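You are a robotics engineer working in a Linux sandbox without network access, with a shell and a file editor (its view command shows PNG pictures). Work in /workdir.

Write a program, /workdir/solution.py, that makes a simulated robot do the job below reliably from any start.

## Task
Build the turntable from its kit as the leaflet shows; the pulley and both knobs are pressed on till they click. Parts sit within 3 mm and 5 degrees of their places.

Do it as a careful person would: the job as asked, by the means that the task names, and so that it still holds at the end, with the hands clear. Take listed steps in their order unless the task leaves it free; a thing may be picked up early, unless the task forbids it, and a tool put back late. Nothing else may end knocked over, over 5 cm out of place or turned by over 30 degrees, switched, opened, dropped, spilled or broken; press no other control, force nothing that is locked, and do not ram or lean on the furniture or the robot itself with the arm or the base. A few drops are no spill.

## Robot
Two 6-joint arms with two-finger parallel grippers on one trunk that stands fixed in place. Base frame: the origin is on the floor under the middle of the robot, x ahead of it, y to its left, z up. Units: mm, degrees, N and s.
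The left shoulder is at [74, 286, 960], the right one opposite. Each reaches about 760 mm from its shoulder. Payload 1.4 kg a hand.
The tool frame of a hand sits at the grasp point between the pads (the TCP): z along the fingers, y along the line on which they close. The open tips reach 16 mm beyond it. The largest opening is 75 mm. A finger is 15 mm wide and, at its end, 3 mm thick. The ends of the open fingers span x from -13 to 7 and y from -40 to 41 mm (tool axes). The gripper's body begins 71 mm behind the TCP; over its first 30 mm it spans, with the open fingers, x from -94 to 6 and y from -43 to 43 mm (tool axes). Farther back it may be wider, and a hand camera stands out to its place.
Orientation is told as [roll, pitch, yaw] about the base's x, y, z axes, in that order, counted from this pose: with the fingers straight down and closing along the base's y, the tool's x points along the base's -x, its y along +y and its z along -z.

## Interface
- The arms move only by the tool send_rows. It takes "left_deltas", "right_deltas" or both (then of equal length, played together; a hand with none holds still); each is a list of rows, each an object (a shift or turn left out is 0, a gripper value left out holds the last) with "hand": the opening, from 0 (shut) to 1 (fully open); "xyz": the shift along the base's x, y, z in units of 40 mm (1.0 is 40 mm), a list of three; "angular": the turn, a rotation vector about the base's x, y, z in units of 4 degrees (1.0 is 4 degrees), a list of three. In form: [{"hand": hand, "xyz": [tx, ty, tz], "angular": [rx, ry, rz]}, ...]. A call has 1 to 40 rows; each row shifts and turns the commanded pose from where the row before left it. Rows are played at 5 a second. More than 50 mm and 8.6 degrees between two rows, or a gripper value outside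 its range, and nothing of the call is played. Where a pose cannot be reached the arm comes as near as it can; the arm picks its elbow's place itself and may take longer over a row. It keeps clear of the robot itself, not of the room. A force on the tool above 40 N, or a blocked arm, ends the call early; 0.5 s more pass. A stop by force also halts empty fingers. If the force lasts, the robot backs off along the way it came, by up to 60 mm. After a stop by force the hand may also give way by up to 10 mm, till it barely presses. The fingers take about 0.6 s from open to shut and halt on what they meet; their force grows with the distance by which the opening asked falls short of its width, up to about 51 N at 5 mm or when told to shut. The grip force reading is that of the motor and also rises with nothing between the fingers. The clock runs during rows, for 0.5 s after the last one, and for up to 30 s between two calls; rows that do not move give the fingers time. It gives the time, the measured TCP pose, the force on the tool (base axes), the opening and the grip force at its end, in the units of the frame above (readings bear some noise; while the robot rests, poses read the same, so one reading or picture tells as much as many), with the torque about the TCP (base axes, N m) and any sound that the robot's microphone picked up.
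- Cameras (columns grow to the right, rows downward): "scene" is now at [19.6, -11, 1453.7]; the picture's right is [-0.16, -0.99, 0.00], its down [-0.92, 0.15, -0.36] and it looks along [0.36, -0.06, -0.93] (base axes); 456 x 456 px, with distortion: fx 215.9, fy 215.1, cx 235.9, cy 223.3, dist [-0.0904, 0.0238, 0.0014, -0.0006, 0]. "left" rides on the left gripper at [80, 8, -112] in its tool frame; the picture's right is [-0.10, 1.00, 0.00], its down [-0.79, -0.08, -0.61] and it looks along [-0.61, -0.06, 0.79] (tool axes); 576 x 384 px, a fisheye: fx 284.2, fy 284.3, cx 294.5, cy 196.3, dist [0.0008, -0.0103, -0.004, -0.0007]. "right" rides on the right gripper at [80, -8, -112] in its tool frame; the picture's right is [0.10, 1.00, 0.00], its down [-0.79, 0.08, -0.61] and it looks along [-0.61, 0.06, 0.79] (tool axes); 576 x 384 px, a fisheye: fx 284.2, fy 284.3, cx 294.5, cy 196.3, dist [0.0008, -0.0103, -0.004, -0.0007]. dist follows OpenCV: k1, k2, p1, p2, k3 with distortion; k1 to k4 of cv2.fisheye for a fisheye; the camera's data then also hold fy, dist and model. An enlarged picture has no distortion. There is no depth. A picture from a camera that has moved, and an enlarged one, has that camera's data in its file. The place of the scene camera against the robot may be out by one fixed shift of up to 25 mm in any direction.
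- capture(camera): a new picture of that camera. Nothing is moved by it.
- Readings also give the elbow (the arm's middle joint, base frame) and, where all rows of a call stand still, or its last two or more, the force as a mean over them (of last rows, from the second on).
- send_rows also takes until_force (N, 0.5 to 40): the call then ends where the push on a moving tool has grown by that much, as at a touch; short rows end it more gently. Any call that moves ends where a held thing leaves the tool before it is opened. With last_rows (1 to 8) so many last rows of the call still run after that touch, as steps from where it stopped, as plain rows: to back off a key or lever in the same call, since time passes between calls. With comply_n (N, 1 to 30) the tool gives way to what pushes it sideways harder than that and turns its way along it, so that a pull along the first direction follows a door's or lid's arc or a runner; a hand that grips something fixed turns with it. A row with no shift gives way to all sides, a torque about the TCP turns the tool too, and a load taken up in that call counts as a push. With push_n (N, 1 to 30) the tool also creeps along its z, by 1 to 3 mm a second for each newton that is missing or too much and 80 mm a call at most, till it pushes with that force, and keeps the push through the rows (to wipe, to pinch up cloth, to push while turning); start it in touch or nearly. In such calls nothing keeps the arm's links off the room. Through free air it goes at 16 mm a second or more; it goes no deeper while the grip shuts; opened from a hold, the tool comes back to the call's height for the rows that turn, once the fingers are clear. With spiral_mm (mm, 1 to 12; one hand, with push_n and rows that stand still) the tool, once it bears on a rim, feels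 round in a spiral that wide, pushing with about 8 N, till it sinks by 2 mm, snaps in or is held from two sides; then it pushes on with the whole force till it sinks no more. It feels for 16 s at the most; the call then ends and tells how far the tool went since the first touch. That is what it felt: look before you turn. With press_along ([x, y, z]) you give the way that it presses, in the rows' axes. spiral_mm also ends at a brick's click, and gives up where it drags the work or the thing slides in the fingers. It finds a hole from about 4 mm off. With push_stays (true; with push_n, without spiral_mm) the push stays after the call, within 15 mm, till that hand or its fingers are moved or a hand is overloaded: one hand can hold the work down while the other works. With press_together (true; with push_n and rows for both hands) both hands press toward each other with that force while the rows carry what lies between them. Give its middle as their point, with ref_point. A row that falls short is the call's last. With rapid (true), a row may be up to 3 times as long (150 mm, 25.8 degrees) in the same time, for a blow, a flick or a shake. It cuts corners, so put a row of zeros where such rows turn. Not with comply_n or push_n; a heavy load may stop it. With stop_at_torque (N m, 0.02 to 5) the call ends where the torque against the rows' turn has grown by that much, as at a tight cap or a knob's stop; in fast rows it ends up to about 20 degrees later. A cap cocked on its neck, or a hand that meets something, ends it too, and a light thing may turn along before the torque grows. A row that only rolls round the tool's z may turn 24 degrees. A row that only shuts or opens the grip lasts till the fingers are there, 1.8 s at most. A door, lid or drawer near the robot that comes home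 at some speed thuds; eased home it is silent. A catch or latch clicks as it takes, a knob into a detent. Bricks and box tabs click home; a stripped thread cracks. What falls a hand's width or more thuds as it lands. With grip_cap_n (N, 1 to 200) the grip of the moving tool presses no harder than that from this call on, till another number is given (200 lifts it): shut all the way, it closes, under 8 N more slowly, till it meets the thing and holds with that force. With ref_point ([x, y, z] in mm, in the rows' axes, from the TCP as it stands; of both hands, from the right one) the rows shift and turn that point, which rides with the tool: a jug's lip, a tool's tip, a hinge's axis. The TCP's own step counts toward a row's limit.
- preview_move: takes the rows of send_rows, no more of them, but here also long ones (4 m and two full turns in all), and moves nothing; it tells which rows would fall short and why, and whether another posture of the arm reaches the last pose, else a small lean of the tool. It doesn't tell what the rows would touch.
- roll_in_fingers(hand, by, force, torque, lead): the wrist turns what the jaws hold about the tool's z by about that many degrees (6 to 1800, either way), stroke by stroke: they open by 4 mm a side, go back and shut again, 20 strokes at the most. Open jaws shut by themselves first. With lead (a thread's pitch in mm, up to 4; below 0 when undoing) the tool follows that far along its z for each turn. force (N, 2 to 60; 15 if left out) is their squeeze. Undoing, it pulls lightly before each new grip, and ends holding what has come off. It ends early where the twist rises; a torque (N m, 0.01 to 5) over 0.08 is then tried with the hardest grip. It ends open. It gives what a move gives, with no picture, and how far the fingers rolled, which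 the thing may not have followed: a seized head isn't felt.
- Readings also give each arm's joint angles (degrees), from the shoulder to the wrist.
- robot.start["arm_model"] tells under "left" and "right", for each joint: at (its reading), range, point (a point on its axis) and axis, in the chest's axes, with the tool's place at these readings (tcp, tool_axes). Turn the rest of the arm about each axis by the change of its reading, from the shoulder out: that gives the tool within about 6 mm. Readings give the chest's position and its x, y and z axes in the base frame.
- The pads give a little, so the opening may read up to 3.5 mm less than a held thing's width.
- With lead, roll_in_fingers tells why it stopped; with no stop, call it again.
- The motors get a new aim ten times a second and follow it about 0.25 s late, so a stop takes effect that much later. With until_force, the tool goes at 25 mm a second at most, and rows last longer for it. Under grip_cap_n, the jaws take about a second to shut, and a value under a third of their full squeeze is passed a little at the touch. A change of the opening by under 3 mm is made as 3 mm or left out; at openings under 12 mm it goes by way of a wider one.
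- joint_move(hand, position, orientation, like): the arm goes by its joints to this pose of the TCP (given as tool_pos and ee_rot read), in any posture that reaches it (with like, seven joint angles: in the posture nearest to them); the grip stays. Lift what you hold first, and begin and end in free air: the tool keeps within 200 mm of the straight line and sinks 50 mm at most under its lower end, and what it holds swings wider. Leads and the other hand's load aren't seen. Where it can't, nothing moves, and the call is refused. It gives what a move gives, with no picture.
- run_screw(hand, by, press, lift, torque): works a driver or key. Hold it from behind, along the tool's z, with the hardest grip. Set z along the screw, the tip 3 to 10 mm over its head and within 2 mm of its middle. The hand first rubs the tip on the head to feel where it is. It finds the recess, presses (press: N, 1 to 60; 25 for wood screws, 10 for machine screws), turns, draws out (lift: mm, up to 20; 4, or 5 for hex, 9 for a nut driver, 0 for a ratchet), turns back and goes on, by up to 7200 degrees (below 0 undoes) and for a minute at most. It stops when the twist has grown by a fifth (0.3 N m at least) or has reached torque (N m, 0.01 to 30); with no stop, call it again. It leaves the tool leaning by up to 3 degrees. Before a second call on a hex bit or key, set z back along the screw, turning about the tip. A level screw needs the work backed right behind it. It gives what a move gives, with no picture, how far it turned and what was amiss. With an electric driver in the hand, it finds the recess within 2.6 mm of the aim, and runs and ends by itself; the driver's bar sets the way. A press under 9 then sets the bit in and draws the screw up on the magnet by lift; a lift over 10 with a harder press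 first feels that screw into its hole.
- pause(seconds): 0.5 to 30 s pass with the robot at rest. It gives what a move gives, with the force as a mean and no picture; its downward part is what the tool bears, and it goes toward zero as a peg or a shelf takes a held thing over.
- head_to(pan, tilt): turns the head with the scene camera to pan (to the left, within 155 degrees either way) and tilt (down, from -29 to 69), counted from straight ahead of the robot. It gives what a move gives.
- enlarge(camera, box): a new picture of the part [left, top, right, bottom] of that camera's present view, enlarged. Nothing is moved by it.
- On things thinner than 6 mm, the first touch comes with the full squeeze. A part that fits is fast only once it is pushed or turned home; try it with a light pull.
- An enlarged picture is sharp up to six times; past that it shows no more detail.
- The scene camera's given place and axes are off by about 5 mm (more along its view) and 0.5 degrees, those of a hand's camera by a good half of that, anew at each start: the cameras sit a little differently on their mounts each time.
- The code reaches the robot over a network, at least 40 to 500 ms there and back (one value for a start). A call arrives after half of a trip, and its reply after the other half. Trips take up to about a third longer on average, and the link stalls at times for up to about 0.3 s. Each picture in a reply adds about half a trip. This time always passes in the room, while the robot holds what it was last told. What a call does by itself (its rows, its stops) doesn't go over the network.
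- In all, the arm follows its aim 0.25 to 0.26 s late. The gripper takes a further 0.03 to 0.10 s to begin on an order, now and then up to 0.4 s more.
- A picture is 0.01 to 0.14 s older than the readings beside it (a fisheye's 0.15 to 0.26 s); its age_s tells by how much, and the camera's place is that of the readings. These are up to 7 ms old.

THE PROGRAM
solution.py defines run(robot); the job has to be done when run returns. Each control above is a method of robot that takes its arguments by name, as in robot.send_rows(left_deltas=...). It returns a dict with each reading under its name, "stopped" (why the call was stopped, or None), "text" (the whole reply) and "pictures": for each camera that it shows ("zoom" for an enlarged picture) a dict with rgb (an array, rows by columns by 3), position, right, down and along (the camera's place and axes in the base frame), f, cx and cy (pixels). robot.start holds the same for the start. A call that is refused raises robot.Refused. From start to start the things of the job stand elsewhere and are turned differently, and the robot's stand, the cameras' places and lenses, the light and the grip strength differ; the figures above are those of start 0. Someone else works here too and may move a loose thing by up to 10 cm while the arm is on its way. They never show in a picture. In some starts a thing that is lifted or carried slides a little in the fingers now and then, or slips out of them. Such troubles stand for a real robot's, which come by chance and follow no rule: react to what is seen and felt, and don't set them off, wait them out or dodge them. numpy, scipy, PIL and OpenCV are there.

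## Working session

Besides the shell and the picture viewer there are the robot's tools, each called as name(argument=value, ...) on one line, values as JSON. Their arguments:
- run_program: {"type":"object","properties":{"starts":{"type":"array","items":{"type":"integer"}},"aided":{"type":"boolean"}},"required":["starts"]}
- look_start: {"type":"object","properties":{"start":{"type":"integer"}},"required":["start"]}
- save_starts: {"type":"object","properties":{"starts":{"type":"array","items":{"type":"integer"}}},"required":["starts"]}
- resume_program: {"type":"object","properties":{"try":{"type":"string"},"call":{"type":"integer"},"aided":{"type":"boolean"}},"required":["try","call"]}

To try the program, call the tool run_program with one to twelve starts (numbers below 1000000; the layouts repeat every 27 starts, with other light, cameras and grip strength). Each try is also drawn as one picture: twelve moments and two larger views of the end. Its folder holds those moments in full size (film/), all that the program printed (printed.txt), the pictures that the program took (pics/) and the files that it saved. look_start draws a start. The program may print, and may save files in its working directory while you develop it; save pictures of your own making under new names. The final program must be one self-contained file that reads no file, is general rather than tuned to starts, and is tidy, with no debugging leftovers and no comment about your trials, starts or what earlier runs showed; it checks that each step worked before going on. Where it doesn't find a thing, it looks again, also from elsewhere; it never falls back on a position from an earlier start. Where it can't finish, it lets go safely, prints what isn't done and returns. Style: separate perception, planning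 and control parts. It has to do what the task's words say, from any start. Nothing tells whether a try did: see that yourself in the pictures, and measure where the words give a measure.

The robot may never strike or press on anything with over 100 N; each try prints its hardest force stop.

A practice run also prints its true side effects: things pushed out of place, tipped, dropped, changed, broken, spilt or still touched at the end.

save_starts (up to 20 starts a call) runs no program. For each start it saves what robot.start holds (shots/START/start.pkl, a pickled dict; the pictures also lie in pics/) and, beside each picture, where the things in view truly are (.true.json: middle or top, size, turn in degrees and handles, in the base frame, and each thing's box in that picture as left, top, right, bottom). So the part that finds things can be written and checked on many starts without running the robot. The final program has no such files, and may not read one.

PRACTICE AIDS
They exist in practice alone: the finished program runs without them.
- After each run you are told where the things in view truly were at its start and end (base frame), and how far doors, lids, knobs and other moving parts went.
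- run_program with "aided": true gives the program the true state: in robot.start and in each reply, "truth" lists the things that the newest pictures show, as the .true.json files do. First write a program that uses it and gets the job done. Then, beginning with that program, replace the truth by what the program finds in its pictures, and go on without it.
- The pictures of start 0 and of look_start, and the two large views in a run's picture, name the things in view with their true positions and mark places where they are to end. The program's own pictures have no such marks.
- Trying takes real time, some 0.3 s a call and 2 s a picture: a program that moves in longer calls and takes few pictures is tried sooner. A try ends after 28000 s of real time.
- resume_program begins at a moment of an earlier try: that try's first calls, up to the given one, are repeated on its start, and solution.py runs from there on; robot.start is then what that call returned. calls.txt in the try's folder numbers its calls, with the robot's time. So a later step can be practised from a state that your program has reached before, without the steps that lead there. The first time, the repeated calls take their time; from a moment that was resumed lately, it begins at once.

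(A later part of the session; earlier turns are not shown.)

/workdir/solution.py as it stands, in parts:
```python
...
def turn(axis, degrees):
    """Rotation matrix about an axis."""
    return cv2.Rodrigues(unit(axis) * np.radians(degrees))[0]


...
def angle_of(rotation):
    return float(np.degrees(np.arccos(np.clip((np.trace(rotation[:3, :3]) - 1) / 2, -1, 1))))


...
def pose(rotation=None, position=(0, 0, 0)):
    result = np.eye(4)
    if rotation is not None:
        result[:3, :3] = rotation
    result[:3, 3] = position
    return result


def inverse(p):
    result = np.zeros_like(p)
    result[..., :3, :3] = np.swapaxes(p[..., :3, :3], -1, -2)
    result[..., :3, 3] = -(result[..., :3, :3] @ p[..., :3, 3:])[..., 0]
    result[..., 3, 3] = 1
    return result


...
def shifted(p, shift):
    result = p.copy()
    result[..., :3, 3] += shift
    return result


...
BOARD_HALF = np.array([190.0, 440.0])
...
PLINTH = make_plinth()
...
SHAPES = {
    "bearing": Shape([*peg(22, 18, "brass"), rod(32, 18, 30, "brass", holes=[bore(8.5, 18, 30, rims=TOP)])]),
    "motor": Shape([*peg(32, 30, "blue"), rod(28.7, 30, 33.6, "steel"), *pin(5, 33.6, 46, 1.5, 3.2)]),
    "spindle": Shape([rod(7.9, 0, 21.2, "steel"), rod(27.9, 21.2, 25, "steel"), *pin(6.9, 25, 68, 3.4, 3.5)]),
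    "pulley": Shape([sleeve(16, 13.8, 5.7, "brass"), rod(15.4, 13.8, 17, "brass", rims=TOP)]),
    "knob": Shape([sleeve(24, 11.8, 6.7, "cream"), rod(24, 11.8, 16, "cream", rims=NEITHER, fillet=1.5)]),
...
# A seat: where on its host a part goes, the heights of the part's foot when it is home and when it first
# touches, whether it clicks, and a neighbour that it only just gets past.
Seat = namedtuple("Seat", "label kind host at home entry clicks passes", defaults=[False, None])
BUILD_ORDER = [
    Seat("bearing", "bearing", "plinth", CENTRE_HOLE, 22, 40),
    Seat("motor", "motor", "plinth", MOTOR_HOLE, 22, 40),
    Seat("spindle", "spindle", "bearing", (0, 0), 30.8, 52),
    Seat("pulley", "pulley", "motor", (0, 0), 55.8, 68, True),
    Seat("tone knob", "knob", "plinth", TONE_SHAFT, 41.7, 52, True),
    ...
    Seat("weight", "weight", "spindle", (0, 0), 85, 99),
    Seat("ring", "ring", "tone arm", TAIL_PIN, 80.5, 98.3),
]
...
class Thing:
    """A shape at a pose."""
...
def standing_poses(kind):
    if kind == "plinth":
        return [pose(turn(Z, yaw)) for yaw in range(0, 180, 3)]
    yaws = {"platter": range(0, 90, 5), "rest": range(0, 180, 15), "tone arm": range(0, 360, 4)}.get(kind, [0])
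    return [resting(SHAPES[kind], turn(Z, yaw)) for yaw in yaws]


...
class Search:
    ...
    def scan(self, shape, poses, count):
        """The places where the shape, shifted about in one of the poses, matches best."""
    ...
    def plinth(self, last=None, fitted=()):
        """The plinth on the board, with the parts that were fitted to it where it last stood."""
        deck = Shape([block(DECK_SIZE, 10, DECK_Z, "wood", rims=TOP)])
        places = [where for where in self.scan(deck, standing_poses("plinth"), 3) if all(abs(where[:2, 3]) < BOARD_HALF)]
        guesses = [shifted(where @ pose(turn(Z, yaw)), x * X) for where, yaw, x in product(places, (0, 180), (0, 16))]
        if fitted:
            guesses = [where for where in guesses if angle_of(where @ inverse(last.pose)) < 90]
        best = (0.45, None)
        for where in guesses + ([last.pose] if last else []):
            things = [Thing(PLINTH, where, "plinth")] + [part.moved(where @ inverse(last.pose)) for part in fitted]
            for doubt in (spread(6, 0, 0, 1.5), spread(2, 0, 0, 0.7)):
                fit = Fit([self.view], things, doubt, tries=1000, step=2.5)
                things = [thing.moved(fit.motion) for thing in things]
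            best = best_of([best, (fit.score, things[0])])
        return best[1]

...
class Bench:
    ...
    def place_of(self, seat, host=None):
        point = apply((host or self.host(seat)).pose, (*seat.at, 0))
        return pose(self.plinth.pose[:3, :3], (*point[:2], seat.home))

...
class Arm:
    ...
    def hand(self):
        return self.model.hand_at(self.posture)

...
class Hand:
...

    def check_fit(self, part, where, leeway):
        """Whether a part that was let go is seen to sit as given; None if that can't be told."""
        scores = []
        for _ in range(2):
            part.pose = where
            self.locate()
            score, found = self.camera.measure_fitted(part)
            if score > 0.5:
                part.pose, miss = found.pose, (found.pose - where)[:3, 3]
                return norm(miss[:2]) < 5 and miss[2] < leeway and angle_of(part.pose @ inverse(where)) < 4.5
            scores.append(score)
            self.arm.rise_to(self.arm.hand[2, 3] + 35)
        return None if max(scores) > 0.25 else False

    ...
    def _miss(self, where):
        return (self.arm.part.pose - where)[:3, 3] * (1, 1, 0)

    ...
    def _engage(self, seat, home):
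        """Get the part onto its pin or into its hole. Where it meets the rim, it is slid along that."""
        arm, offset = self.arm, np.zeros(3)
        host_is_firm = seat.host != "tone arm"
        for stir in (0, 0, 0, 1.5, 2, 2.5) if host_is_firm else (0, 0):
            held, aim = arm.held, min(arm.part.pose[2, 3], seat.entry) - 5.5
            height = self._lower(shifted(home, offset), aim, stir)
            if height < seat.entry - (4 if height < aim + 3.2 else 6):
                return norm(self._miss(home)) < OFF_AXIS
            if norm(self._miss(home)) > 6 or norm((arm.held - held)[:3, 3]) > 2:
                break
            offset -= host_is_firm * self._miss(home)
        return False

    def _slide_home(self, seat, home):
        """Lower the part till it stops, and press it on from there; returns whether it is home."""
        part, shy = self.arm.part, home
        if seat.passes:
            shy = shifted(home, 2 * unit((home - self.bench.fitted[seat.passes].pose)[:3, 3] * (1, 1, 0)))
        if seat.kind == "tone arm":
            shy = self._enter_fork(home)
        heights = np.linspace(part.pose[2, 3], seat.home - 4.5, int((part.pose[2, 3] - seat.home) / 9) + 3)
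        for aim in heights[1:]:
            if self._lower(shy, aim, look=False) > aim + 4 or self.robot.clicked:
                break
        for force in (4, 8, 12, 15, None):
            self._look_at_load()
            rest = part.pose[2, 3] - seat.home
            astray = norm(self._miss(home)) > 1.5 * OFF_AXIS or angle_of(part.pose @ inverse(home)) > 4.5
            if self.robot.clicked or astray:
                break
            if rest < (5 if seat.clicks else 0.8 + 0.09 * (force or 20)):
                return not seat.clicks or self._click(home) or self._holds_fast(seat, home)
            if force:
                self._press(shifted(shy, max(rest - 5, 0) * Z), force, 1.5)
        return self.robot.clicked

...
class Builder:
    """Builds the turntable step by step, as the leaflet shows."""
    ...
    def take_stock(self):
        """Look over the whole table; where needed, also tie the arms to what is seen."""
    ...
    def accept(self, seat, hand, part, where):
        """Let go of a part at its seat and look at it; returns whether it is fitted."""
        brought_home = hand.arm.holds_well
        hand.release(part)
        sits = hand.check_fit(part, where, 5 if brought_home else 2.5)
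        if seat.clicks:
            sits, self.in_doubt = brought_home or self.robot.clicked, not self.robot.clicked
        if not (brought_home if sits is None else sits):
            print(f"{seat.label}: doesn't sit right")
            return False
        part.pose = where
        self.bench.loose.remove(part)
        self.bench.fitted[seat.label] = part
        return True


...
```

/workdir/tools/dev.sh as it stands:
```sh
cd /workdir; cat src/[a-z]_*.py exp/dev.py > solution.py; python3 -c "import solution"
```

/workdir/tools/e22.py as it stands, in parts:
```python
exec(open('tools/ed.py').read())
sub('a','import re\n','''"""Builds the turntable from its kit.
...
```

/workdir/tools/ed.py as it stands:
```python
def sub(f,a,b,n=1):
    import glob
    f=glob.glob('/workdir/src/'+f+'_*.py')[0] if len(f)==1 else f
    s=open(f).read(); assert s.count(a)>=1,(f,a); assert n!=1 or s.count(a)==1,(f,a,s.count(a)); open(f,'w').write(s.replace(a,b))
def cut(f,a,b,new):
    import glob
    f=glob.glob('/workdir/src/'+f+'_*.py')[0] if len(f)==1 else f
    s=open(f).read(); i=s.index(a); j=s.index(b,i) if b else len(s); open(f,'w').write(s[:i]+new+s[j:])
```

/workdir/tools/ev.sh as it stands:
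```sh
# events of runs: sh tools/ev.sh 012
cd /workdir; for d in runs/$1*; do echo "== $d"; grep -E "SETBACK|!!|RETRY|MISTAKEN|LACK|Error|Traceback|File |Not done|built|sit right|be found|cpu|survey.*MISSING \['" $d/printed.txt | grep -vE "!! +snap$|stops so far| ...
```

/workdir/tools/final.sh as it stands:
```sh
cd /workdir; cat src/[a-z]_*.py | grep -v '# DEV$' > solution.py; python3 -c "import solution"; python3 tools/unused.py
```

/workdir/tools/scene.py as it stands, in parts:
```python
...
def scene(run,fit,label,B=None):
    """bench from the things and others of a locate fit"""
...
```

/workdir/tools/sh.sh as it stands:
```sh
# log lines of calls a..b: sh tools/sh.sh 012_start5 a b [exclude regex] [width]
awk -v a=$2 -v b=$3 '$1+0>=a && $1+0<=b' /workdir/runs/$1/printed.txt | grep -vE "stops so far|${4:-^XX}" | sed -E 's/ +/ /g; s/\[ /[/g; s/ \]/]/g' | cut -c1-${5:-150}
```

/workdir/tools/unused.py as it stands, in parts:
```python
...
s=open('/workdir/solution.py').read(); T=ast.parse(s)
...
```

```bash
cd /workdir && python3 - <<'EOF'
exec(open('tools/ed.py').read())
sub('g','''        places = [where for where in self.scan(deck, standing_poses("plinth"), 3) if all(abs(where[:2, 3]) < BOARD_HALF)]
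''','''        places = [at for at in self.scan(deck, standing_poses("plinth"), 3) if all(np.abs(at[:2, 3]) < BOARD_HALF)]
''')
sub('d','''# touches, whether it clicks, and a neighbour that it only just gets past.
Seat = namedtuple("Seat", "label kind host at home entry clicks passes", defaults=[False, None])''','''# touches, whether it clicks, a neighbour that it only just gets past, and whether the host rocks under pressure.
Seat = namedtuple("Seat", "label kind host at home entry clicks passes rocks", defaults=[False, None, False])''')
sub('d','TAIL_PIN, 80.5, 98.3),','TAIL_PIN, 80.5, 98.3, rocks=True),')
sub('k','''        host_is_firm = seat.host != "tone arm"
        for stir in (0, 0, 0, 1.5, 2, 2.5) if host_is_firm else (0, 0):''','''        for stir in (0, 0) if seat.rocks else (0, 0, 0, 1.5, 2, 2.5):''')
sub('k','            offset -= host_is_firm * self._miss(home)\n','            if not seat.rocks:\n                offset -= self._miss(home)\n')
sub('k','''        heights = np.linspace(part.pose[2, 3], seat.home - 4.5, int((part.pose[2, 3] - seat.home) / 9) + 3)
        for aim in heights[1:]:''','''        lowest = seat.home if seat.rocks else seat.home - 4.5
        for aim in np.linspace(part.pose[2, 3], lowest, int((part.pose[2, 3] - seat.home) / 9) + 3)[1:]:''')
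sub('k','if rest < (5 if seat.clicks else 0.8 + 0.09 * (force or 20)):','if rest < (5 if seat.clicks else 3 if seat.rocks else 0.8 + 0.09 * (force or 20)):')
sub('k','''    def check_fit(self, part, where, leeway):
        """Whether a part that was let go is seen to sit as given; None if that can't be told."""''','''    def check_fit(self, part, where, leeway, slant):
        """Whether a part that was let go sits as given, up to a height and an angle; None if that can't be told."""''')
sub('k','angle_of(part.pose @ inverse(where)) < 4.5\n            scores','angle_of(part.pose @ inverse(where)) < slant\n            scores')
sub('l','''        sits = hand.check_fit(part, where, 5 if brought_home else 2.5)
''','''        sits = hand.check_fit(part, where, 5 if brought_home and not seat.rocks else 2.5, 2.2 if seat.rocks else 4.5)
''')
EOF
sh tools/final.sh
cat > exp/ring.py <<'EOF'
# test only: begin with a finished build whose ring is to be seated anew
_init4=Builder.__init__; _fit4=Builder.fit
def _init_(s,robot):
    _init4(s,robot); b=s.bench; b.plinth=Thing(PLINTH,pose(turn(Z,-90),(-20,0,0)),'plinth')
    for seat in BUILD_ORDER[:-1]: b.fitted[seat.label]=Thing(SHAPES[seat.kind],b.place_of(seat),seat.kind)
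    s.take_stock(); s.in_doubt=False
    ring=Thing(SHAPES['ring'],shifted(b.place_of(BUILD_ORDER[-1])@pose(turn(X,-3.6)),np.array([2.3,2,-1.8])),'ring'); ring.confirmed=True; ring.seen_from=s.scene.eye; b.loose=[ring]
Builder.__init__=_init_
Builder.fit=lambda s,seat: _fit4(s,seat) if seat.kind=='ring' else True
EOF
cat src/[a-z]_*.py exp/dev.py exp/ring.py > solution.py && python3 -c "import solution"; cp -r src bak/src_031
```

```text
2619 lines
```

resume_program(try="030_start132", call=737)

```text
start 132: the program ran to its end; ended at 898 s after 0 calls; force stops 0; side effects: none; picture: runs/031_start132/film.png
truly, at the start (base frame, mm): turntable plinth middle [515.0, 50.0, 797.0], turned -90.0 degrees; brass bearing middle [378.0, -375.0, 774.0], turned -137.0 degrees; steel spindle middle [369.0, -187.0, 793.0], turned -120.0 degrees; spoked platter middle [445.0, 350.0, 766.0], turned -90.0 degrees; cork mat middle [700.0, 382.0, 766.0], turned -140.0 degrees; record weight middle [339.0, -94.0, 771.0], turned 15.0 degrees; blue motor middle [486.0, -276.0, 782.0], turned 141.0 degrees; idler wheel middle [380.0, -285.0, 764.0], turned -150.0 degrees; arm pillar middle [371.0, -27.0, 796.0], turned -95.0 degrees; arm rest middle [550.0, -220.0, 793.0], turned -90.0 degrees; tone arm middle [636.0, -253.0, 771.0], turned 0.0 degrees; counterweight ring middle [430.0, -382.0, 766.0], turned -103.0 degrees; cream knob middle [556.0, -400.0, 763.0], turned -77.0 degrees; cream knob middle [466.0, -141.0, 767.0], turned 49.0 degrees; turntable kit board middle [535.0, 50.0, 766.0], turned -90.0 degrees
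truly, at the end (base frame, mm): turntable plinth middle [515.0, 50.0, 797.0], turned -90.0 degrees; brass bearing middle [504.0, 85.0, 796.0], turned -86.0 degrees; steel spindle middle [504.0, 85.0, 823.0], turned -89.0 degrees; spoked platter middle [503.0, 85.0, 822.0], turned 1.0 degrees; cork mat middle [504.0, 84.0, 836.0], turned -180.0 degrees; record weight middle [504.0, 84.0, 857.0], turned 132.0 degrees; blue motor middle [600.0, 159.0, 804.0], turned 171.0 degrees; idler wheel middle [575.0, 157.0, 822.0], turned -90.0 degrees; arm pillar middle [578.0, -58.0, 818.0], turned -75.0 degrees; arm rest middle [494.0, -58.0, 815.0], turned -91.0 degrees; tone arm middle [517.0, -65.0, 850.0], turned -89.0 degrees; counterweight ring middle [611.0, -56.0, 844.0], turned -101.0 degrees; brass pulley middle [600.0, 159.0, 823.0], turned 139.0 degrees; cream knob middle [423.0, 178.0, 809.0], turned 73.0 degrees; cream knob middle [423.0, -22.0, 809.0], turned 80.0 degrees
```

```bash
cd /workdir && tail -5 runs/031_start132/printed.txt | cut -c1-160
```

```text
    self.mount = inverse(arm.read) @ View(robot.start["pictures"][arm.side]).told
                                          ~~~~~~~~~~~~~~~~~~~~~~~^^^^^^^^^^
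KeyError: 'left'
   0  898 cpu 0
                                                                                                                                                                
```

```bash
cd /workdir && sed -i "s/^    _init4(s,robot); b=s.bench;/    robot.start['pictures']={c:robot.capture(camera=c)['pictures'][c] for c in ('left','right')}\n    _init4(s,robot); b=s.bench;/" exp/ring.py && cat src/[a-z]_*.py exp/dev.py exp/ring.py > solution.py && python3 -c "import solution"
```

```text
(no output)
```

resume_program(try="030_start132", call=737)

```text
start 132: the program ran to its end; ended at 992 s after 71 calls; force stops 0; side effects: none; picture: runs/032_start132/film.png
truly, at the start (base frame, mm): turntable plinth middle [515.0, 50.0, 797.0], turned -90.0 degrees; brass bearing middle [378.0, -375.0, 774.0], turned -137.0 degrees; steel spindle middle [369.0, -187.0, 793.0], turned -120.0 degrees; spoked platter middle [445.0, 350.0, 766.0], turned -90.0 degrees; cork mat middle [700.0, 382.0, 766.0], turned -140.0 degrees; record weight middle [339.0, -94.0, 771.0], turned 15.0 degrees; blue motor middle [486.0, -276.0, 782.0], turned 141.0 degrees; idler wheel middle [380.0, -285.0, 764.0], turned -150.0 degrees; arm pillar middle [371.0, -27.0, 796.0], turned -95.0 degrees; arm rest middle [550.0, -220.0, 793.0], turned -90.0 degrees; tone arm middle [636.0, -253.0, 771.0], turned 0.0 degrees; counterweight ring middle [430.0, -382.0, 766.0], turned -103.0 degrees; cream knob middle [556.0, -400.0, 763.0], turned -77.0 degrees; cream knob middle [466.0, -141.0, 767.0], turned 49.0 degrees; turntable kit board middle [535.0, 50.0, 766.0], turned -90.0 degrees
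truly, at the end (base frame, mm): turntable plinth middle [515.0, 50.0, 797.0], turned -90.0 degrees; spoked platter middle [503.0, 85.0, 822.0], turned 1.0 degrees; cork mat middle [504.0, 84.0, 836.0], turned -180.0 degrees; record weight middle [504.0, 84.0, 857.0], turned 132.0 degrees; idler wheel middle [575.0, 157.0, 822.0], turned -90.0 degrees; arm pillar middle [577.0, -58.0, 818.0], turned -74.0 degrees; arm rest middle [495.0, -58.0, 815.0], turned -91.0 degrees; tone arm middle [514.0, -65.0, 845.0], turned -89.0 degrees; counterweight ring middle [607.0, -57.0, 846.0], turned -101.0 degrees; brass pulley middle [600.0, 159.0, 823.0], turned 139.0 degrees; cream knob middle [423.0, 178.0, 809.0], turned 73.0 degrees; cream knob middle [423.0, -22.0, 809.0], turned 80.0 degrees
```

```bash
cd /workdir && sh tools/sh.sh 032_start132 30 200 'loc |mount' 140 | head -40
```

```text
 35 949 leg ring right [4.6 -0. 16.1] ax[-35. 0.] lean 31 cost 3.3 b 0 0.1s
 38 954 track True #19 0.79/194 [76.7 -106.1 77.9] t3.5 free [76.7 -106.1 77.9] t3.5
 38 954 kinds ring 0.07 weight 0.09
 38 954 inspect True #18 0.79,0.79/194 ring [76.7 -106.1 77.9] t3.5
 38 954 leg ring right [5.1 -0. 15.6] ax[-40. 0.] lean 37 cost 3.4 b 0 0.1s
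 41 957 track True #22 0.74/249 [75.9 -106.4 78.5] t3.6 free [75.9 -106.4 78.5] t3.6
 44 959 track True #25 0.76/244 [76.1 -106.3 78.4] t3.8 free [76.1 -106.3 78.4] t3.8
 45 961 grip 23.2 52.3 [6.6 0. 16.8] ax[-40.3 -0.2]
 48 963 held #28 0.90,0.90/239 [6.7 0.1 17.] ax[-40.5 -0.] at [74.9 -105.8 101.2] t4.5
 48 963 next [73.4 -108.3 80.5] t0.0 lean 41 True 0.0s
 51 965 held #32 0.86,0.86/239 [6.8 0.1 16.9] ax[-40.4 -0.] at [72.8 -109.4 108.7] t0.3
 52 965 seat #34 0.56/329 [73.9 -107.7 80.5] [0.5 0.5]
 55 968 held #37 0.87,0.87/239 [6.8 0.1 16.8] ax[-40.3 -0.] at [74.3 -107.8 103.3] t0.2
 55 968 lined [0.4 -0.1 2.5] [0.2 -0.1 0.2] 2
 58 970 held #41 0.85,0.85/239 [6.8 0. 16.8] ax[-40.4 0.] at [73.6 -107.5 93.1] t0.1
 58 970 lower to 12.3 at [-0.3 0.2 12.6] [-0.1 -0. 0.1] F [0.6 -0.7 -0.2] 
 59 972 lower to 8.4 at [0.2 0. 9.6] [-0.2 0. 0.] F [-0.9 -0.9 -0.3] 
 60 974 lower to 4.2 at [0.1 0.1 6.4] [-0.1 -0. 0.1] F [0.7 -0.6 -0.8] 
 61 975 lower to 0.0 at [-0.4 0.3 1.9] [-0.1 -0. 0.1] F [0.6 0.4 0.3] 
 63 975 held #45 0.83,0.82/179 [6.9 0.1 16.7] ax[-40.5 -0.1] at [74. -107.4 82.4] t0.1
 68 980 check ring True #49 0.81/266 [-0.5 1. -0.8] 0.7
 71 992 cpu 15
```

```bash
cd /workdir && sh tools/ev.sh 030 100 4 2>&1 | grep -v "cpu\|is built\|RETRY\|stopped in row" | head -40; cp -r src bak/src_033 && sh tools/dev.sh
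```

```text
== runs/030_start125
== runs/030_start127
== runs/030_start128
== runs/030_start129
303x480 SETBACK the knob isn't where it was seen
610x905 SETBACK the tone arm slipped out of the fingers
== runs/030_start130
129x190 SETBACK the spindle isn't where it was seen
143x203 survey MISSING ['spindle']
722x1317 SETBACK the weight isn't where it was seen
== runs/030_start131
14x8 survey MISSING ['rest']
48x96 SETBACK the bearing isn't where it was seen
== runs/030_start132
== runs/030_start134
== runs/030_start135
2x 14 9 survey MISSING ['knob']
527x690 SETBACK the tone arm isn't where it was seen
== runs/030_start145
== runs/030_start146
14x11 survey MISSING ['bearing']
282x521 SETBACK the knob slipped out of the fingers
== runs/030_start160
183x282 !! row 3 (row 3: the arm would meet the robot's body; short by 4.0 mm and 0.0 degrees)
432x570 SETBACK the mat slipped out of the fingers
433x571 travel LACK 8.7 mat False 0 [ 80.1 322.5 138. ]
```

run_program(starts=[136,137,138,139,140,141,142,143,144,147,148,149])

```text
start 136: the program ran to its end; ended at 1214 s after 801 calls; force stops 0; side effects: none; picture: runs/033_start136/film.png
truly, at the start (base frame, mm): turntable plinth middle [515.0, 83.0, 797.0], turned 6.0 degrees; brass bearing middle [442.0, -90.0, 774.0], turned -65.0 degrees; steel spindle middle [487.0, -276.0, 793.0], turned -51.0 degrees; spoked platter middle [445.0, 350.0, 766.0], turned -90.0 degrees; cork mat middle [712.0, 319.0, 766.0], turned -175.0 degrees; record weight middle [380.0, -327.0, 772.0], turned 136.0 degrees; blue motor middle [545.0, -268.0, 782.0], turned 166.0 degrees; idler wheel middle [687.0, -321.0, 764.0], turned 0.0 degrees; arm pillar middle [529.0, -88.0, 796.0], turned -110.0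 degrees; arm rest middle [550.0, -220.0, 793.0], turned -90.0 degrees; tone arm middle [617.0, -238.0, 771.0], turned 170.0 degrees; counterweight ring middle [627.0, -400.0, 762.0], turned -123.0 degrees; brass pulley middle [382.0, -384.0, 767.0], turned 154.0 degrees; cream knob middle [379.0, -89.0, 767.0], turned 147.0 degrees; cream knob middle [372.0, -195.0, 767.0], turned -7.0 degrees; turntable kit board middle [535.0, 50.0, 766.0], turned -90.0 degrees
truly, at the end (base frame, mm): turntable plinth middle [515.0, 83.0, 797.0], turned 6.0 degrees; spoked platter middle [482.0, 67.0, 822.0], turned -173.0 degrees; cork mat middle [482.0, 67.0, 836.0], turned 155.0 degrees; record weight middle [481.0, 67.0, 857.0], turned -177.0 degrees; blue motor middle [397.0, 155.0, 804.0], turned 172.0 degrees; idler wheel middle [402.0, 131.0, 822.0], turned 66.0 degrees; arm pillar middle [616.0, 157.0, 818.0], turned -114.0 degrees; arm rest middle [625.0, 75.0, 815.0], turned 7.0 degrees; tone arm middle [628.0, 95.0, 845.0], turned 6.0 degrees; counterweight ring middle [613.0, 188.0, 846.0], turned -22.0 degrees; brass pulley middle [397.0, 155.0, 823.0], turned -160.0 degrees; cream knob middle [398.0, -22.0, 809.0], turned -176.0 degrees; cream knob middle [597.0, 0.0, 809.0], turned 5.0 degrees

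start 137: the program ran to its end; ended at 1338 s after 794 calls; force stops 0; side effects: none; picture: runs/033_start137/film.png
truly, at the start (base frame, mm): turntable plinth middle [465.0, 50.0, 797.0], turned -90.0 degrees; brass bearing middle [402.0, -203.0, 774.0], turned 15.0 degrees; steel spindle middle [463.0, -299.0, 793.0], turned -109.0 degrees; spoked platter middle [395.0, 350.0, 766.0], turned -90.0 degrees; cork mat middle [659.0, 337.0, 766.0], turned -89.0 degrees; record weight middle [298.0, -227.0, 772.0], turned 69.0 degrees; blue motor middle [462.0, -237.0, 782.0], turned -81.0 degrees; idler wheel middle [364.0, -369.0, 764.0], turned -49.0 degrees; arm pillar middle [635.0, 22.0, 796.0], turned 153.0 degrees; arm rest middle [500.0, -220.0, 793.0], turned -90.0 degrees; tone arm middle [586.0, -253.0, 771.0], turned 0.0 degrees; counterweight ring middle [306.0, -88.0, 766.0], turned -76.0 degrees; brass pulley middle [299.0, -157.0, 767.0], turned -52.0 degrees; cream knob middle [573.0, -411.0, 762.0], turned -166.0 degrees; cream knob middle [377.0, -129.0, 767.0], turned -161.0 degrees; turntable kit board middle [485.0, 50.0, 766.0], turned -90.0 degrees
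truly, at the end (base frame, mm): turntable plinth middle [465.0, 50.0, 797.0], turned -90.0 degrees; steel spindle middle [454.0, 85.0, 823.0], turned -78.0 degrees; spoked platter middle [454.0, 85.0, 822.0], turned 180.0 degrees; cork mat middle [454.0, 85.0, 836.0], turned -129.0 degrees; record weight middle [454.0, 85.0, 857.0], turned 150.0 degrees; blue motor middle [550.0, 159.0, 804.0], turned -41.0 degrees; idler wheel middle [525.0, 156.0, 822.0], turned -39.0 degrees; arm pillar middle [527.0, -58.0, 818.0], turned 132.0 degrees; arm rest middle [445.0, -58.0, 815.0], turned -90.0 degrees; tone arm middle [464.0, -64.0, 845.0], turned -90.0 degrees; counterweight ring middle [559.0, -58.0, 846.0], turned -95.0 degrees; brass pulley middle [550.0, 159.0, 823.0], turned -53.0 degrees; cream knob middle [373.0, -22.0, 809.0], turned -105.0 degrees; cream knob middle [373.0, 178.0, 809.0], turned -99.0 degrees

start 138: the program ran to its end; ended at 1224 s after 974 calls; force stops 0; side effects: none; picture: runs/033_start138/film.png
truly, at the start (base frame, mm): turntable plinth middle [494.0, 20.0, 797.0], turned -176.0 degrees; brass bearing middle [363.0, -308.0, 774.0], turned 103.0 degrees; steel spindle middle [339.0, -137.0, 784.0], turned 121.0 degrees; spoked platter middle [445.0, 300.0, 766.0], turned -90.0 degrees; cork mat middle [678.0, 312.0, 766.0], turned -168.0 degrees; record weight middle [358.0, -383.0, 772.0], turned 109.0 degrees; blue motor middle [704.0, -309.0, 782.0], turned -46.0 degrees; idler wheel middle [429.0, -349.0, 764.0], turned 169.0 degrees; arm pillar middle [442.0, -173.0, 796.0], turned 58.0 degrees; arm rest middle [550.0, -270.0, 793.0], turned -90.0 degrees; tone arm middle [636.0, -303.0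, 771.0], turned 0.0 degrees; counterweight ring middle [327.0, -211.0, 762.0], turned 84.0 degrees; brass pulley middle [485.0, -329.0, 767.0], turned 96.0 degrees; cream knob middle [607.0, -448.0, 763.0], turned -84.0 degrees; cream knob middle [496.0, -374.0, 767.0], turned 110.0 degrees; turntable kit board middle [535.0, 0.0, 766.0], turned -90.0 degrees
truly, at the end (base frame, mm): turntable plinth middle [494.0, 20.0, 797.0], turned -176.0 degrees; steel spindle middle [528.0, 34.0, 823.0], turned 147.0 degrees; spoked platter middle [528.0, 34.0, 822.0], turned -116.0 degrees; cork mat middle [528.0, 33.0, 836.0], turned 137.0 degrees; record weight middle [528.0, 34.0, 857.0], turned -176.0 degrees; blue motor middle [609.0, -57.0, 804.0], turned -2.0 degrees; idler wheel middle [605.0, -32.0, 822.0], turned -87.0 degrees; arm pillar middle [390.0, -49.0, 818.0], turned 2.0 degrees; arm rest middle [385.0, 32.0, 815.0], turned 4.0 degrees; tone arm middle [380.0, 13.0, 845.0], turned -176.0 degrees; counterweight ring middle [393.0, -80.0, 846.0], turned 82.0 degrees; brass pulley middle [609.0, -57.0, 823.0], turned 70.0 degrees; cream knob middle [416.0, 107.0, 809.0], turned -52.0 degrees; cream knob middle [615.0, 121.0, 809.0], turned -85.0 degrees

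start 139: the program ran to its end; ended at 1277 s after 460 calls; force stops 0; side effects: kitdeck pulley on the floor; picture: runs/033_start139/film.png
truly, at the start (base frame, mm): turntable plinth middle [520.0, 10.0, 797.0], turned 80.0 degrees; brass bearing middle [356.0, -356.0, 774.0], turned 1.0 degrees; steel spindle middle [290.0, -378.0, 784.0], turned -150.0 degrees; spoked platter middle [439.0, 341.0, 766.0], turned -143.0 degrees; cork mat middle [671.0, 293.0, 766.0], turned 90.0 degrees; record weight middle [354.0, -417.0, 772.0], turned -10.0 degrees; blue motor middle [429.0, -345.0, 782.0], turned -64.0 degrees; idler wheel middle [650.0, -348.0, 764.0], turned 132.0 degrees; arm pillar middle [643.0, -198.0, 796.0], turned -115.0 degrees; arm rest middle [500.0, -270.0, 793.0], turned -90.0 degrees; tone arm middle [586.0, -303.0, 771.0], turned 0.0 degrees; counterweight ring middle [504.0, -317.0, 766.0], turned 22.0 degrees; brass pulley middle [303.0, -129.0, 767.0], turned -14.0 degrees; cream knob middle [387.0, -260.0, 767.0], turned 11.0 degrees; cream knob middle [286.0, -273.0, 763.0], turned 172.0 degrees; turntable kit board middle [485.0, 0.0, 766.0], turned -90.0 degrees
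truly, at the end (base frame, mm): turntable plinth middle [520.0, 10.0, 797.0], turned 80.0 degrees; brass bearing middle [526.0, -27.0, 796.0], turned 41.0 degrees; steel spindle middle [526.0, -27.0, 823.0], turned 141.0 degrees; spoked platter middle [439.0, 341.0, 766.0], turned -143.0 degrees; cork mat middle [671.0, 293.0, 766.0], turned 90.0 degrees; record weight middle [354.0, -417.0, 772.0], turned -10.0 degrees; blue motor middle [418.0, -83.0, 804.0], turned -84.0 degrees; idler wheel middle [650.0, -348.0, 764.0], turned 132.0 degrees; arm pillar middle [643.0, -198.0, 796.0], turned -115.0 degrees; arm rest middle [500.0, -270.0, 793.0], turned -90.0 degrees; tone arm middle [586.0, -303.0, 771.0], turned 0.0 degrees; counterweight ring middle [504.0, -317.0, 766.0], turned 22.0 degrees; brass pulley middle [-226.0, -1435.0, 8.0], turned 46.0 degrees; cream knob middle [387.0, -260.0, 767.0], turned 11.0 degrees; cream knob middle [286.0, -273.0, 763.0], turned 172.0 degrees

start 140: the program ran to its end; ended at 907 s after 682 calls; force stops 0; side effects: none; picture: runs/033_start140/film.png
truly, at the start (base frame, mm): turntable plinth middle [415.0, 0.0, 797.0], turned -90.0 degrees; brass bearing middle [374.0, -193.0, 774.0], turned -41.0 degrees; steel spindle middle [328.0, -435.0, 793.0], turned 148.0 degrees; spoked platter middle [341.0, 358.0, 766.0], turned 3.0 degrees; cork mat middle [533.0, 371.0, 766.0], turned -176.0 degrees; record weight middle [308.0, -316.0, 772.0], turned 82.0 degrees; blue motor middle [591.0, -158.0, 782.0], turned 111.0 degrees; idler wheel middle [408.0, -381.0, 764.0], turned 32.0 degrees; arm pillar middle [253.0, 21.0, 796.0], turned 46.0 degrees; arm rest middle [450.0, -270.0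, 793.0], turned -90.0 degrees; tone arm middle [536.0, -303.0, 771.0], turned 0.0 degrees; counterweight ring middle [589.0, -301.0, 766.0], turned -175.0 degrees; brass pulley middle [446.0, -449.0, 758.0], turned 120.0 degrees; cream knob middle [340.0, -248.0, 767.0], turned 166.0 degrees; cream knob middle [489.0, -369.0, 767.0], turned -38.0 degrees; turntable kit board middle [435.0, 0.0, 766.0], turned -90.0 degrees
truly, at the end (base frame, mm): turntable plinth middle [415.0, 0.0, 797.0], turned -90.0 degrees; steel spindle middle [403.0, 34.0, 823.0], turned -93.0 degrees; spoked platter middle [403.0, 34.0, 822.0], turned -90.0 degrees; cork mat middle [403.0, 35.0, 836.0], turned -176.0 degrees; record weight middle [403.0, 34.0, 857.0], turned -138.0 degrees; blue motor middle [500.0, 110.0, 804.0], turned 122.0 degrees; idler wheel middle [475.0, 107.0, 822.0], turned 102.0 degrees; arm pillar middle [477.0, -108.0, 818.0], turned 76.0 degrees; arm rest middle [395.0, -107.0, 815.0], turned -90.0 degrees; tone arm middle [414.0, -113.0, 845.0], turned -91.0 degrees; counterweight ring middle [509.0, -109.0, 846.0], turned 75.0 degrees; brass pulley middle [500.0, 110.0, 823.0], turned 56.0 degrees; cream knob middle [323.0, -72.0, 809.0], turned 176.0 degrees; cream knob middle [323.0, 128.0, 809.0], turned 141.0 degrees

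start 141: the program ran to its end; ended at 964 s after 765 calls; force stops 0; side effects: none; picture: runs/033_start141/film.png
truly, at the start (base frame, mm): turntable plinth middle [465.0, 0.0, 797.0], turned -90.0 degrees; brass bearing middle [444.0, -399.0, 774.0], turned 147.0 degrees; steel spindle middle [638.0, -291.0, 793.0], turned 0.0 degrees; spoked platter middle [395.0, 300.0, 766.0], turned -90.0 degrees; cork mat middle [619.0, 358.0, 766.0], turned -158.0 degrees; record weight middle [375.0, -447.0, 770.0], turned 3.0 degrees; blue motor middle [307.0, -71.0, 782.0], turned 27.0 degrees; idler wheel middle [302.0, -428.0, 764.0], turned -6.0 degrees; arm pillar middle [650.0, 28.0, 796.0], turned -117.0 degrees; arm rest middle [500.0, -270.0, 793.0], turned -90.0 degrees; tone arm middle [586.0, -303.0, 771.0], turned 0.0 degrees; counterweight ring middle [551.0, -447.0, 763.0], turned 35.0 degrees; brass pulley middle [451.0, -297.0, 767.0], turned 179.0 degrees; cream knob middle [300.0, -143.0, 767.0], turned 157.0 degrees; cream knob middle [337.0, -300.0, 767.0], turned 84.0 degrees; turntable kit board middle [485.0, 0.0, 766.0], turned -90.0 degrees
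truly, at the end (base frame, mm): turntable plinth middle [465.0, 0.0, 797.0], turned -90.0 degrees; steel spindle middle [453.0, 35.0, 823.0], turned 41.0 degrees; spoked platter middle [453.0, 34.0, 822.0], turned 180.0 degrees; cork mat middle [453.0, 34.0, 836.0], turned 164.0 degrees; record weight middle [453.0, 35.0, 857.0], turned 115.0 degrees; idler wheel middle [525.0, 107.0, 822.0], turned -16.0 degrees; arm pillar middle [527.0, -107.0, 818.0], turned -117.0 degrees; arm rest middle [445.0, -107.0, 815.0], turned -90.0 degrees; tone arm middle [464.0, -114.0, 845.0], turned -90.0 degrees; counterweight ring middle [558.0, -108.0, 846.0], turned 110.0 degrees; brass pulley middle [550.0, 110.0, 823.0], turned 170.0 degrees; cream knob middle [373.0, 128.0, 809.0], turned 117.0 degrees; cream knob middle [373.0, -72.0, 809.0], turned -136.0 degrees

start 142: the program ran to its end; ended at 1450 s after 891 calls; force stops 0; side effects: none; picture: runs/033_start142/film.png
truly, at the start (base frame, mm): turntable plinth middle [534.0, -16.0, 797.0], turned 178.0 degrees; brass bearing middle [444.0, -567.0, 764.0], turned -4.0 degrees; steel spindle middle [341.0, -460.0, 793.0], turned 23.0 degrees; spoked platter middle [441.0, 207.0, 766.0], turned -90.0 degrees; cork mat middle [680.0, 278.0, 766.0], turned 64.0 degrees; record weight middle [433.0, -210.0, 772.0], turned 157.0 degrees; blue motor middle [345.0, -281.0, 782.0], turned -71.0 degrees; idler wheel middle [503.0, -283.0, 764.0], turned 75.0 degrees; arm pillar middle [342.0, -45.0, 796.0], turned -30.0 degrees; arm rest middle [542.0, -364.0, 793.0], turned -90.0 degrees; tone arm middle [628.0, -398.0, 771.0], turned 0.0 degrees; counterweight ring middle [350.0, -352.0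, 766.0], turned 21.0 degrees; brass pulley middle [374.0, -394.0, 767.0], turned -127.0 degrees; cream knob middle [690.0, -399.0, 767.0], turned -87.0 degrees; cream knob middle [401.0, -295.0, 767.0], turned -133.0 degrees; turntable kit board middle [529.0, -94.0, 766.0], turned -90.0 degrees
truly, at the end (base frame, mm): turntable plinth middle [535.0, -16.0, 797.0], turned 178.0 degrees; steel spindle middle [571.0, -5.0, 823.0], turned 2.0 degrees; spoked platter middle [571.0, -5.0, 822.0], turned -92.0 degrees; cork mat middle [571.0, -5.0, 836.0], turned 23.0 degrees; record weight middle [571.0, -5.0, 857.0], turned 178.0 degrees; blue motor middle [642.0, -103.0, 804.0], turned -73.0 degrees; idler wheel middle [640.0, -79.0, 822.0], turned 133.0 degrees; arm pillar middle [425.0, -74.0, 818.0], turned -91.0 degrees; arm rest middle [427.0, 8.0, 815.0], turned -2.0 degrees; tone arm middle [420.0, -10.0, 845.0], turned 178.0 degrees; counterweight ring middle [423.0, -104.0, 846.0], turned 110.0 degrees; brass pulley middle [642.0, -103.0, 823.0], turned -119.0 degrees; cream knob middle [466.0, 79.0, 809.0], turned -82.0 degrees; cream knob middle [665.0, 72.0, 809.0], turned -95.0 degrees

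start 143: the program ran to its end; ended at 1114 s after 767 calls; force stops 0; side effects: none; picture: runs/033_start143/film.png
truly, at the start (base frame, mm): turntable plinth middle [539.0, -116.0, 797.0], turned 174.0 degrees; brass bearing middle [436.0, -302.0, 774.0], turned -90.0 degrees; steel spindle middle [499.0, -424.0, 793.0], turned 108.0 degrees; spoked platter middle [449.0, 244.0, 766.0], turned -89.0 degrees; cork mat middle [675.0, 195.0, 766.0], turned 76.0 degrees; record weight middle [419.0, -499.0, 772.0], turned 19.0 degrees; blue motor middle [348.0, -412.0, 782.0], turned 82.0 degrees; idler wheel middle [576.0, -532.0, 764.0], turned 85.0 degrees; arm pillar middle [686.0, -278.0, 796.0], turned -71.0 degrees; arm rest middle [550.0, -370.0, 793.0], turned -90.0 degrees; tone arm middle [636.0, -403.0, 771.0], turned 0.0 degrees; counterweight ring middle [462.0, -378.0, 766.0], turned 88.0 degrees; brass pulley middle [346.0, -227.0, 767.0], turned 80.0 degrees; cream knob middle [572.0, -416.0, 767.0], turned -145.0 degrees; cream knob middle [712.0, -443.0, 767.0], turned 52.0 degrees; turntable kit board middle [535.0, -100.0, 766.0], turned -90.0 degrees
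truly, at the end (base frame, mm): turntable plinth middle [540.0, -116.0, 797.0], turned 174.0 degrees; steel spindle middle [576.0, -108.0, 823.0], turned 81.0 degrees; spoked platter middle [576.0, -108.0, 822.0], turned -95.0 degrees; cork mat middle [577.0, -108.0, 836.0], turned 41.0 degrees; record weight middle [577.0, -107.0, 857.0], turned 63.0 degrees; blue motor middle [640.0, -211.0, 804.0], turned 107.0 degrees; idler wheel middle [640.0, -186.0, 822.0], turned -148.0 degrees; arm pillar middle [426.0, -167.0, 818.0], turned -56.0 degrees; arm rest middle [434.0, -86.0, 815.0], turned -6.0 degrees; tone arm middle [427.0, -103.0, 845.0], turned 174.0 degrees; counterweight ring middle [423.0, -198.0, 846.0], turned -137.0 degrees; brass pulley middle [640.0, -211.0, 823.0], turned 55.0 degrees; cream knob middle [676.0, -37.0, 809.0], turned 166.0 degrees; cream knob middle [477.0, -17.0, 809.0], turned 89.0 degrees

start 144: the program ran to its end; ended at 1067 s after 690 calls; force stops 0; side effects: none; picture: runs/033_start144/film.png
truly, at the start (base frame, mm): turntable plinth middle [415.0, 100.0, 797.0], turned -90.0 degrees; brass bearing middle [506.0, -137.0, 774.0], turned -156.0 degrees; steel spindle middle [351.0, -279.0, 793.0], turned 88.0 degrees; spoked platter middle [337.0, 373.0, 766.0], turned 10.0 degrees; cork mat middle [564.0, 453.0, 766.0], turned -41.0 degrees; record weight middle [264.0, -257.0, 772.0], turned -125.0 degrees; blue motor middle [318.0, -121.0, 782.0], turned -25.0 degrees; idler wheel middle [265.0, 11.0, 764.0], turned -3.0 degrees; arm pillar middle [599.0, 158.0, 796.0], turned -47.0 degrees; arm rest middle [450.0, -170.0, 793.0], turned -90.0 degrees; tone arm middle [579.0, -38.0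, 771.0], turned -6.0 degrees; counterweight ring middle [265.0, -114.0, 766.0], turned -173.0 degrees; brass pulley middle [525.0, -359.0, 758.0], turned -165.0 degrees; cream knob middle [517.0, -263.0, 767.0], turned -68.0 degrees; cream knob middle [417.0, -323.0, 767.0], turned 112.0 degrees; turntable kit board middle [435.0, 100.0, 766.0], turned -90.0 degrees
truly, at the end (base frame, mm): turntable plinth middle [415.0, 100.0, 797.0], turned -90.0 degrees; spoked platter middle [403.0, 135.0, 822.0], turned 0.0 degrees; cork mat middle [403.0, 135.0, 836.0], turned 16.0 degrees; record weight middle [403.0, 135.0, 857.0], turned -85.0 degrees; blue motor middle [500.0, 210.0, 804.0], turned -36.0 degrees; idler wheel middle [475.0, 207.0, 822.0], turned 137.0 degrees; arm pillar middle [477.0, -8.0, 818.0], turned -67.0 degrees; arm rest middle [395.0, -8.0, 815.0], turned -90.0 degrees; tone arm middle [414.0, -15.0, 845.0], turned -89.0 degrees; counterweight ring middle [508.0, -8.0, 846.0], turned -44.0 degrees; brass pulley middle [500.0, 210.0, 823.0], turned 57.0 degrees; cream knob middle [323.0, 28.0, 809.0], turned 2.0 degrees; cream knob middle [323.0, 228.0, 809.0], turned 171.0 degrees

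start 147: the program ran to its end; ended at 876 s after 656 calls; force stops 0; side effects: none; picture: runs/033_start147/film.png
truly, at the start (base frame, mm): turntable plinth middle [483.0, -33.0, 797.0], turned -163.0 degrees; brass bearing middle [400.0, -225.0, 774.0], turned 121.0 degrees; steel spindle middle [321.0, -489.0, 793.0], turned -174.0 degrees; spoked platter middle [398.0, 292.0, 766.0], turned 68.0 degrees; cork mat middle [642.0, 319.0, 766.0], turned -133.0 degrees; record weight middle [360.0, -414.0, 772.0], turned 70.0 degrees; blue motor middle [307.0, -252.0, 782.0], turned -97.0 degrees; idler wheel middle [291.0, -424.0, 763.0], turned 2.0 degrees; arm pillar middle [661.0, -389.0, 796.0], turned -176.0 degrees; arm rest middle [500.0, -320.0, 793.0], turned -90.0 degrees; tone arm middle [586.0, -353.0, 771.0], turned 0.0 degrees; counterweight ring middle [523.0, -446.0, 766.0], turned 132.0 degrees; cream knob middle [445.0, -500.0, 762.0], turned -155.0 degrees; cream knob middle [454.0, -291.0, 767.0], turned -110.0 degrees; turntable kit board middle [485.0, -50.0, 766.0], turned -90.0 degrees
truly, at the end (base frame, mm): turntable plinth middle [483.0, -33.0, 797.0], turned -163.0 degrees; steel spindle middle [513.0, -11.0, 823.0], turned -157.0 degrees; spoked platter middle [513.0, -10.0, 822.0], turned 17.0 degrees; cork mat middle [514.0, -11.0, 836.0], turned -167.0 degrees; record weight middle [513.0, -11.0, 857.0], turned -84.0 degrees; blue motor middle [613.0, -82.0, 804.0], turned 160.0 degrees; idler wheel middle [603.0, -60.0, 822.0], turned -22.0 degrees; arm pillar middle [398.0, -123.0, 818.0], turned -139.0 degrees; arm rest middle [374.0, -45.0, 815.0], turned 17.0 degrees; tone arm middle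 [373.0, -65.0, 845.0], turned -163.0 degrees; counterweight ring middle [407.0, -153.0, 846.0], turned -31.0 degrees; brass pulley middle [613.0, -82.0, 823.0], turned -134.0 degrees; cream knob middle [579.0, 92.0, 809.0], turned -24.0 degrees; cream knob middle [388.0, 34.0, 809.0], turned -134.0 degrees

start 148: the program ran to its end; ended at 1026 s after 690 calls; force stops 0; side effects: none; picture: runs/033_start148/film.png
truly, at the start (base frame, mm): turntable plinth middle [463.0, -11.0, 797.0], turned -87.0 degrees; brass bearing middle [251.0, 103.0, 774.0], turned -117.0 degrees; steel spindle middle [377.0, -209.0, 770.0], turned -78.0 degrees; spoked platter middle [345.0, 300.0, 766.0], turned -90.0 degrees; cork mat middle [628.0, 308.0, 766.0], turned 75.0 degrees; record weight middle [269.0, -421.0, 772.0], turned -177.0 degrees; blue motor middle [347.0, -477.0, 766.0], turned -4.0 degrees; idler wheel middle [612.0, -344.0, 764.0], turned 91.0 degrees; arm pillar middle [253.0, -156.0, 796.0], turned -14.0 degrees; arm rest middle [450.0, -270.0, 793.0], turned -90.0 degrees; tone arm middle [536.0, -303.0, 771.0], turned 0.0 degrees; counterweight ring middle [293.0, -79.0, 766.0], turned -99.0 degrees; brass pulley middle [246.0, -296.0, 767.0], turned 117.0 degrees; cream knob middle [381.0, -364.0, 767.0], turned 156.0 degrees; cream knob middle [596.0, -263.0, 767.0], turned -68.0 degrees; turntable kit board middle [435.0, 0.0, 766.0], turned -90.0 degrees
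truly, at the end (base frame, mm): turntable plinth middle [463.0, -11.0, 797.0], turned -87.0 degrees; steel spindle middle [449.0, 23.0, 823.0], turned 55.0 degrees; spoked platter middle [449.0, 23.0, 822.0], turned -87.0 degrees; cork mat middle [449.0, 23.0, 836.0], turned 38.0 degrees; record weight middle [449.0, 23.0, 857.0], turned 146.0 degrees; blue motor middle [542.0, 103.0, 804.0], turned 74.0 degrees; idler wheel middle [517.0, 99.0, 822.0], turned 124.0 degrees; arm pillar middle [531.0, -115.0, 818.0], turned -80.0 degrees; arm rest middle [449.0, -119.0, 815.0], turned -87.0 degrees; tone arm middle [468.0, -125.0, 845.0], turned -86.0 degrees; counterweight ring middle [562.0, -113.0, 846.0], turned -155.0 degrees; brass pulley middle [542.0, 103.0, 823.0], turned -170.0 degrees; cream knob middle [365.0, 112.0, 809.0], turned 119.0 degrees; cream knob middle [375.0, -88.0, 809.0], turned 5.0 degrees

start 149: the program ran to its end; ended at 951 s after 708 calls; force stops 0; side effects: none; picture: runs/033_start149/film.png
truly, at the start (base frame, mm): turntable plinth middle [533.0, 43.0, 797.0], turned 100.0 degrees; brass bearing middle [436.0, -231.0, 774.0], turned -67.0 degrees; steel spindle middle [348.0, -65.0, 793.0], turned -52.0 degrees; spoked platter middle [419.0, 424.0, 766.0], turned -153.0 degrees; cork mat middle [648.0, 345.0, 766.0], turned -163.0 degrees; record weight middle [319.0, -316.0, 772.0], turned -150.0 degrees; blue motor middle [301.0, 22.0, 782.0], turned 148.0 degrees; idler wheel middle [300.0, -146.0, 764.0], turned 99.0 degrees; arm pillar middle [659.0, -296.0, 796.0], turned -178.0 degrees; arm rest middle [500.0, -220.0, 793.0], turned -90.0 degrees; tone arm middle [586.0, -253.0, 771.0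], turned 0.0 degrees; counterweight ring middle [364.0, -255.0, 766.0], turned -10.0 degrees; brass pulley middle [331.0, -25.0, 767.0], turned -91.0 degrees; cream knob middle [459.0, -398.0, 763.0], turned -151.0 degrees; cream knob middle [660.0, -236.0, 767.0], turned -96.0 degrees; turntable kit board middle [485.0, 50.0, 766.0], turned -90.0 degrees
truly, at the end (base frame, mm): turntable plinth middle [533.0, 43.0, 797.0], turned 100.0 degrees; steel spindle middle [552.0, 11.0, 823.0], turned -20.0 degrees; spoked platter middle [552.0, 11.0, 822.0], turned -171.0 degrees; cork mat middle [552.0, 11.0, 836.0], turned 157.0 degrees; record weight middle [552.0, 12.0, 857.0], turned -125.0 degrees; blue motor middle [468.0, -79.0, 804.0], turned 118.0 degrees; idler wheel middle [493.0, -72.0, 822.0], turned 39.0 degrees; arm pillar middle [454.0, 139.0, 818.0], turned -138.0 degrees; arm rest middle [534.0, 153.0, 815.0], turned -80.0 degrees; tone arm middle [516.0, 155.0, 845.0], turned 99.0 degrees; counterweight ring middle [424.0, 133.0, 846.0], turned -130.0 degrees; brass pulley middle [468.0, -79.0, 823.0], turned -63.0 degrees; cream knob middle [645.0, -67.0, 809.0], turned -28.0 degrees; cream knob middle [612.0, 130.0, 809.0], turned -47.0 degrees
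```

```bash
cd /workdir; sh tools/ev.sh 033 100 7 2>&1 | grep -v "cpu\|is built\|RETRY" | head -60; n=$(grep "check spindle" runs/033_start139/printed.txt | tail -1 | awk '{print $1}'); sh tools/sh.sh 033_start139 $n $((n+110)) 'loc |track|kinds|SEARCH' 130 | head -30
```

```text
== runs/033_start136
269x407 SETBACK the knob isn't where it was seen
676x1012 !! stopped in row 4 (right hand): the held thing left the tool; the commanded 
677x1014 SETBACK the weight slipped out of the fingers
== runs/033_start137
== runs/033_start138
315x411 SETBACK the knob is no longer where it was
497x598 SETBACK the volume knob doesn't go home
535x660 SETBACK the knob isn't where it was seen
== runs/033_start139
170x214 !! stopped in row 9 (right hand): the held thing left the tool; the commanded thud
171x216 !! thud, thud
171x216 SETBACK the pulley slipped out of the fingers
186x226 survey MISSING ['pulley']
354x891 SETBACK the fingers didn't close on the pulley
369x904 survey MISSING ['pulley']
387x1010 SETBACK the pulley isn't where it was seen
== runs/033_start140
557x733 SETBACK the weight isn't where it was seen
628x828 SETBACK the ring is no longer where it was
== runs/033_start141
473x584 !! stopped in row 4 (left hand): the held thing left the tool; the commanded p
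474x586 SETBACK the platter slipped out of the fingers
== runs/033_start142
240x364 !! stopped in row 13 (right hand): the held thing left the tool; the commanded thud
241x366 SETBACK the pulley slipped out of the fingers
271x436 !! stopped in row 11 (right hand): the held thing left the tool; the commanded thud
272x438 SETBACK the pulley slipped out of the fingers
== runs/033_start143
354x486 !! stopped in row 8 (right hand): the held thing left the tool; the commanded thud
355x488 SETBACK the idler slipped out of the fingers
614x884 !! stopped in row 10 (right hand): the held thing left the tool; the commanded thud
615x886 SETBACK the tone arm slipped out of the fingers
== runs/033_start144
187x305 !! stopped in row 5 (right hand): the held thing left the tool; the commanded 
188x306 SETBACK the pulley slipped out of the fingers
== runs/033_start147
38x80 SETBACK the bearing isn't where it was seen
== runs/033_start148
== runs/033_start149
615x819 SETBACK the weight isn't where it was seen
 156 195 check spindle True #158 0.75/262 [1.1 -1.5 -1.4] 0.4
 156 195 leg pulley right [-0. -0. 20.5] ax[0. 0.] lean 2 cost 1.1 b 0 0.2s
 159 202 inspect True #161 0.78,0.78,0.73/194 pulley [-182.1 -129.6 0.] t0.0
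 159 202 leg pulley right [-0. -0. 20.5] ax[0. 0.] lean 0 cost 1.0 b 0 0.2s
 166 209 grip 14.4 56.1 [0.2 0. 20.4] ax[-0. -0.1]
 169 211 held #174 0.81,0.80/145 [1. 0.1 20.] ax[-1.1 0.5] at [-185.1 -128.6 23.7] t1.3
 169 211 next [-67.8 -83.5 55.8] t0.0 lean 1 True 0.0s
 170 214 !! stopped in row 9 (right hand): the held thing left the tool; the commanded thud
 171 216 !! thud, thud
 171 216 SETBACK the pulley slipped out of the fingers
 186 226 survey True 14s [35.1 10. 0.] t0.0 80.0 mat [186 293 8] t0 0.92; platter [-46 341 7] t0 0.85; knob [-199 -274 4] t35 0.84
```

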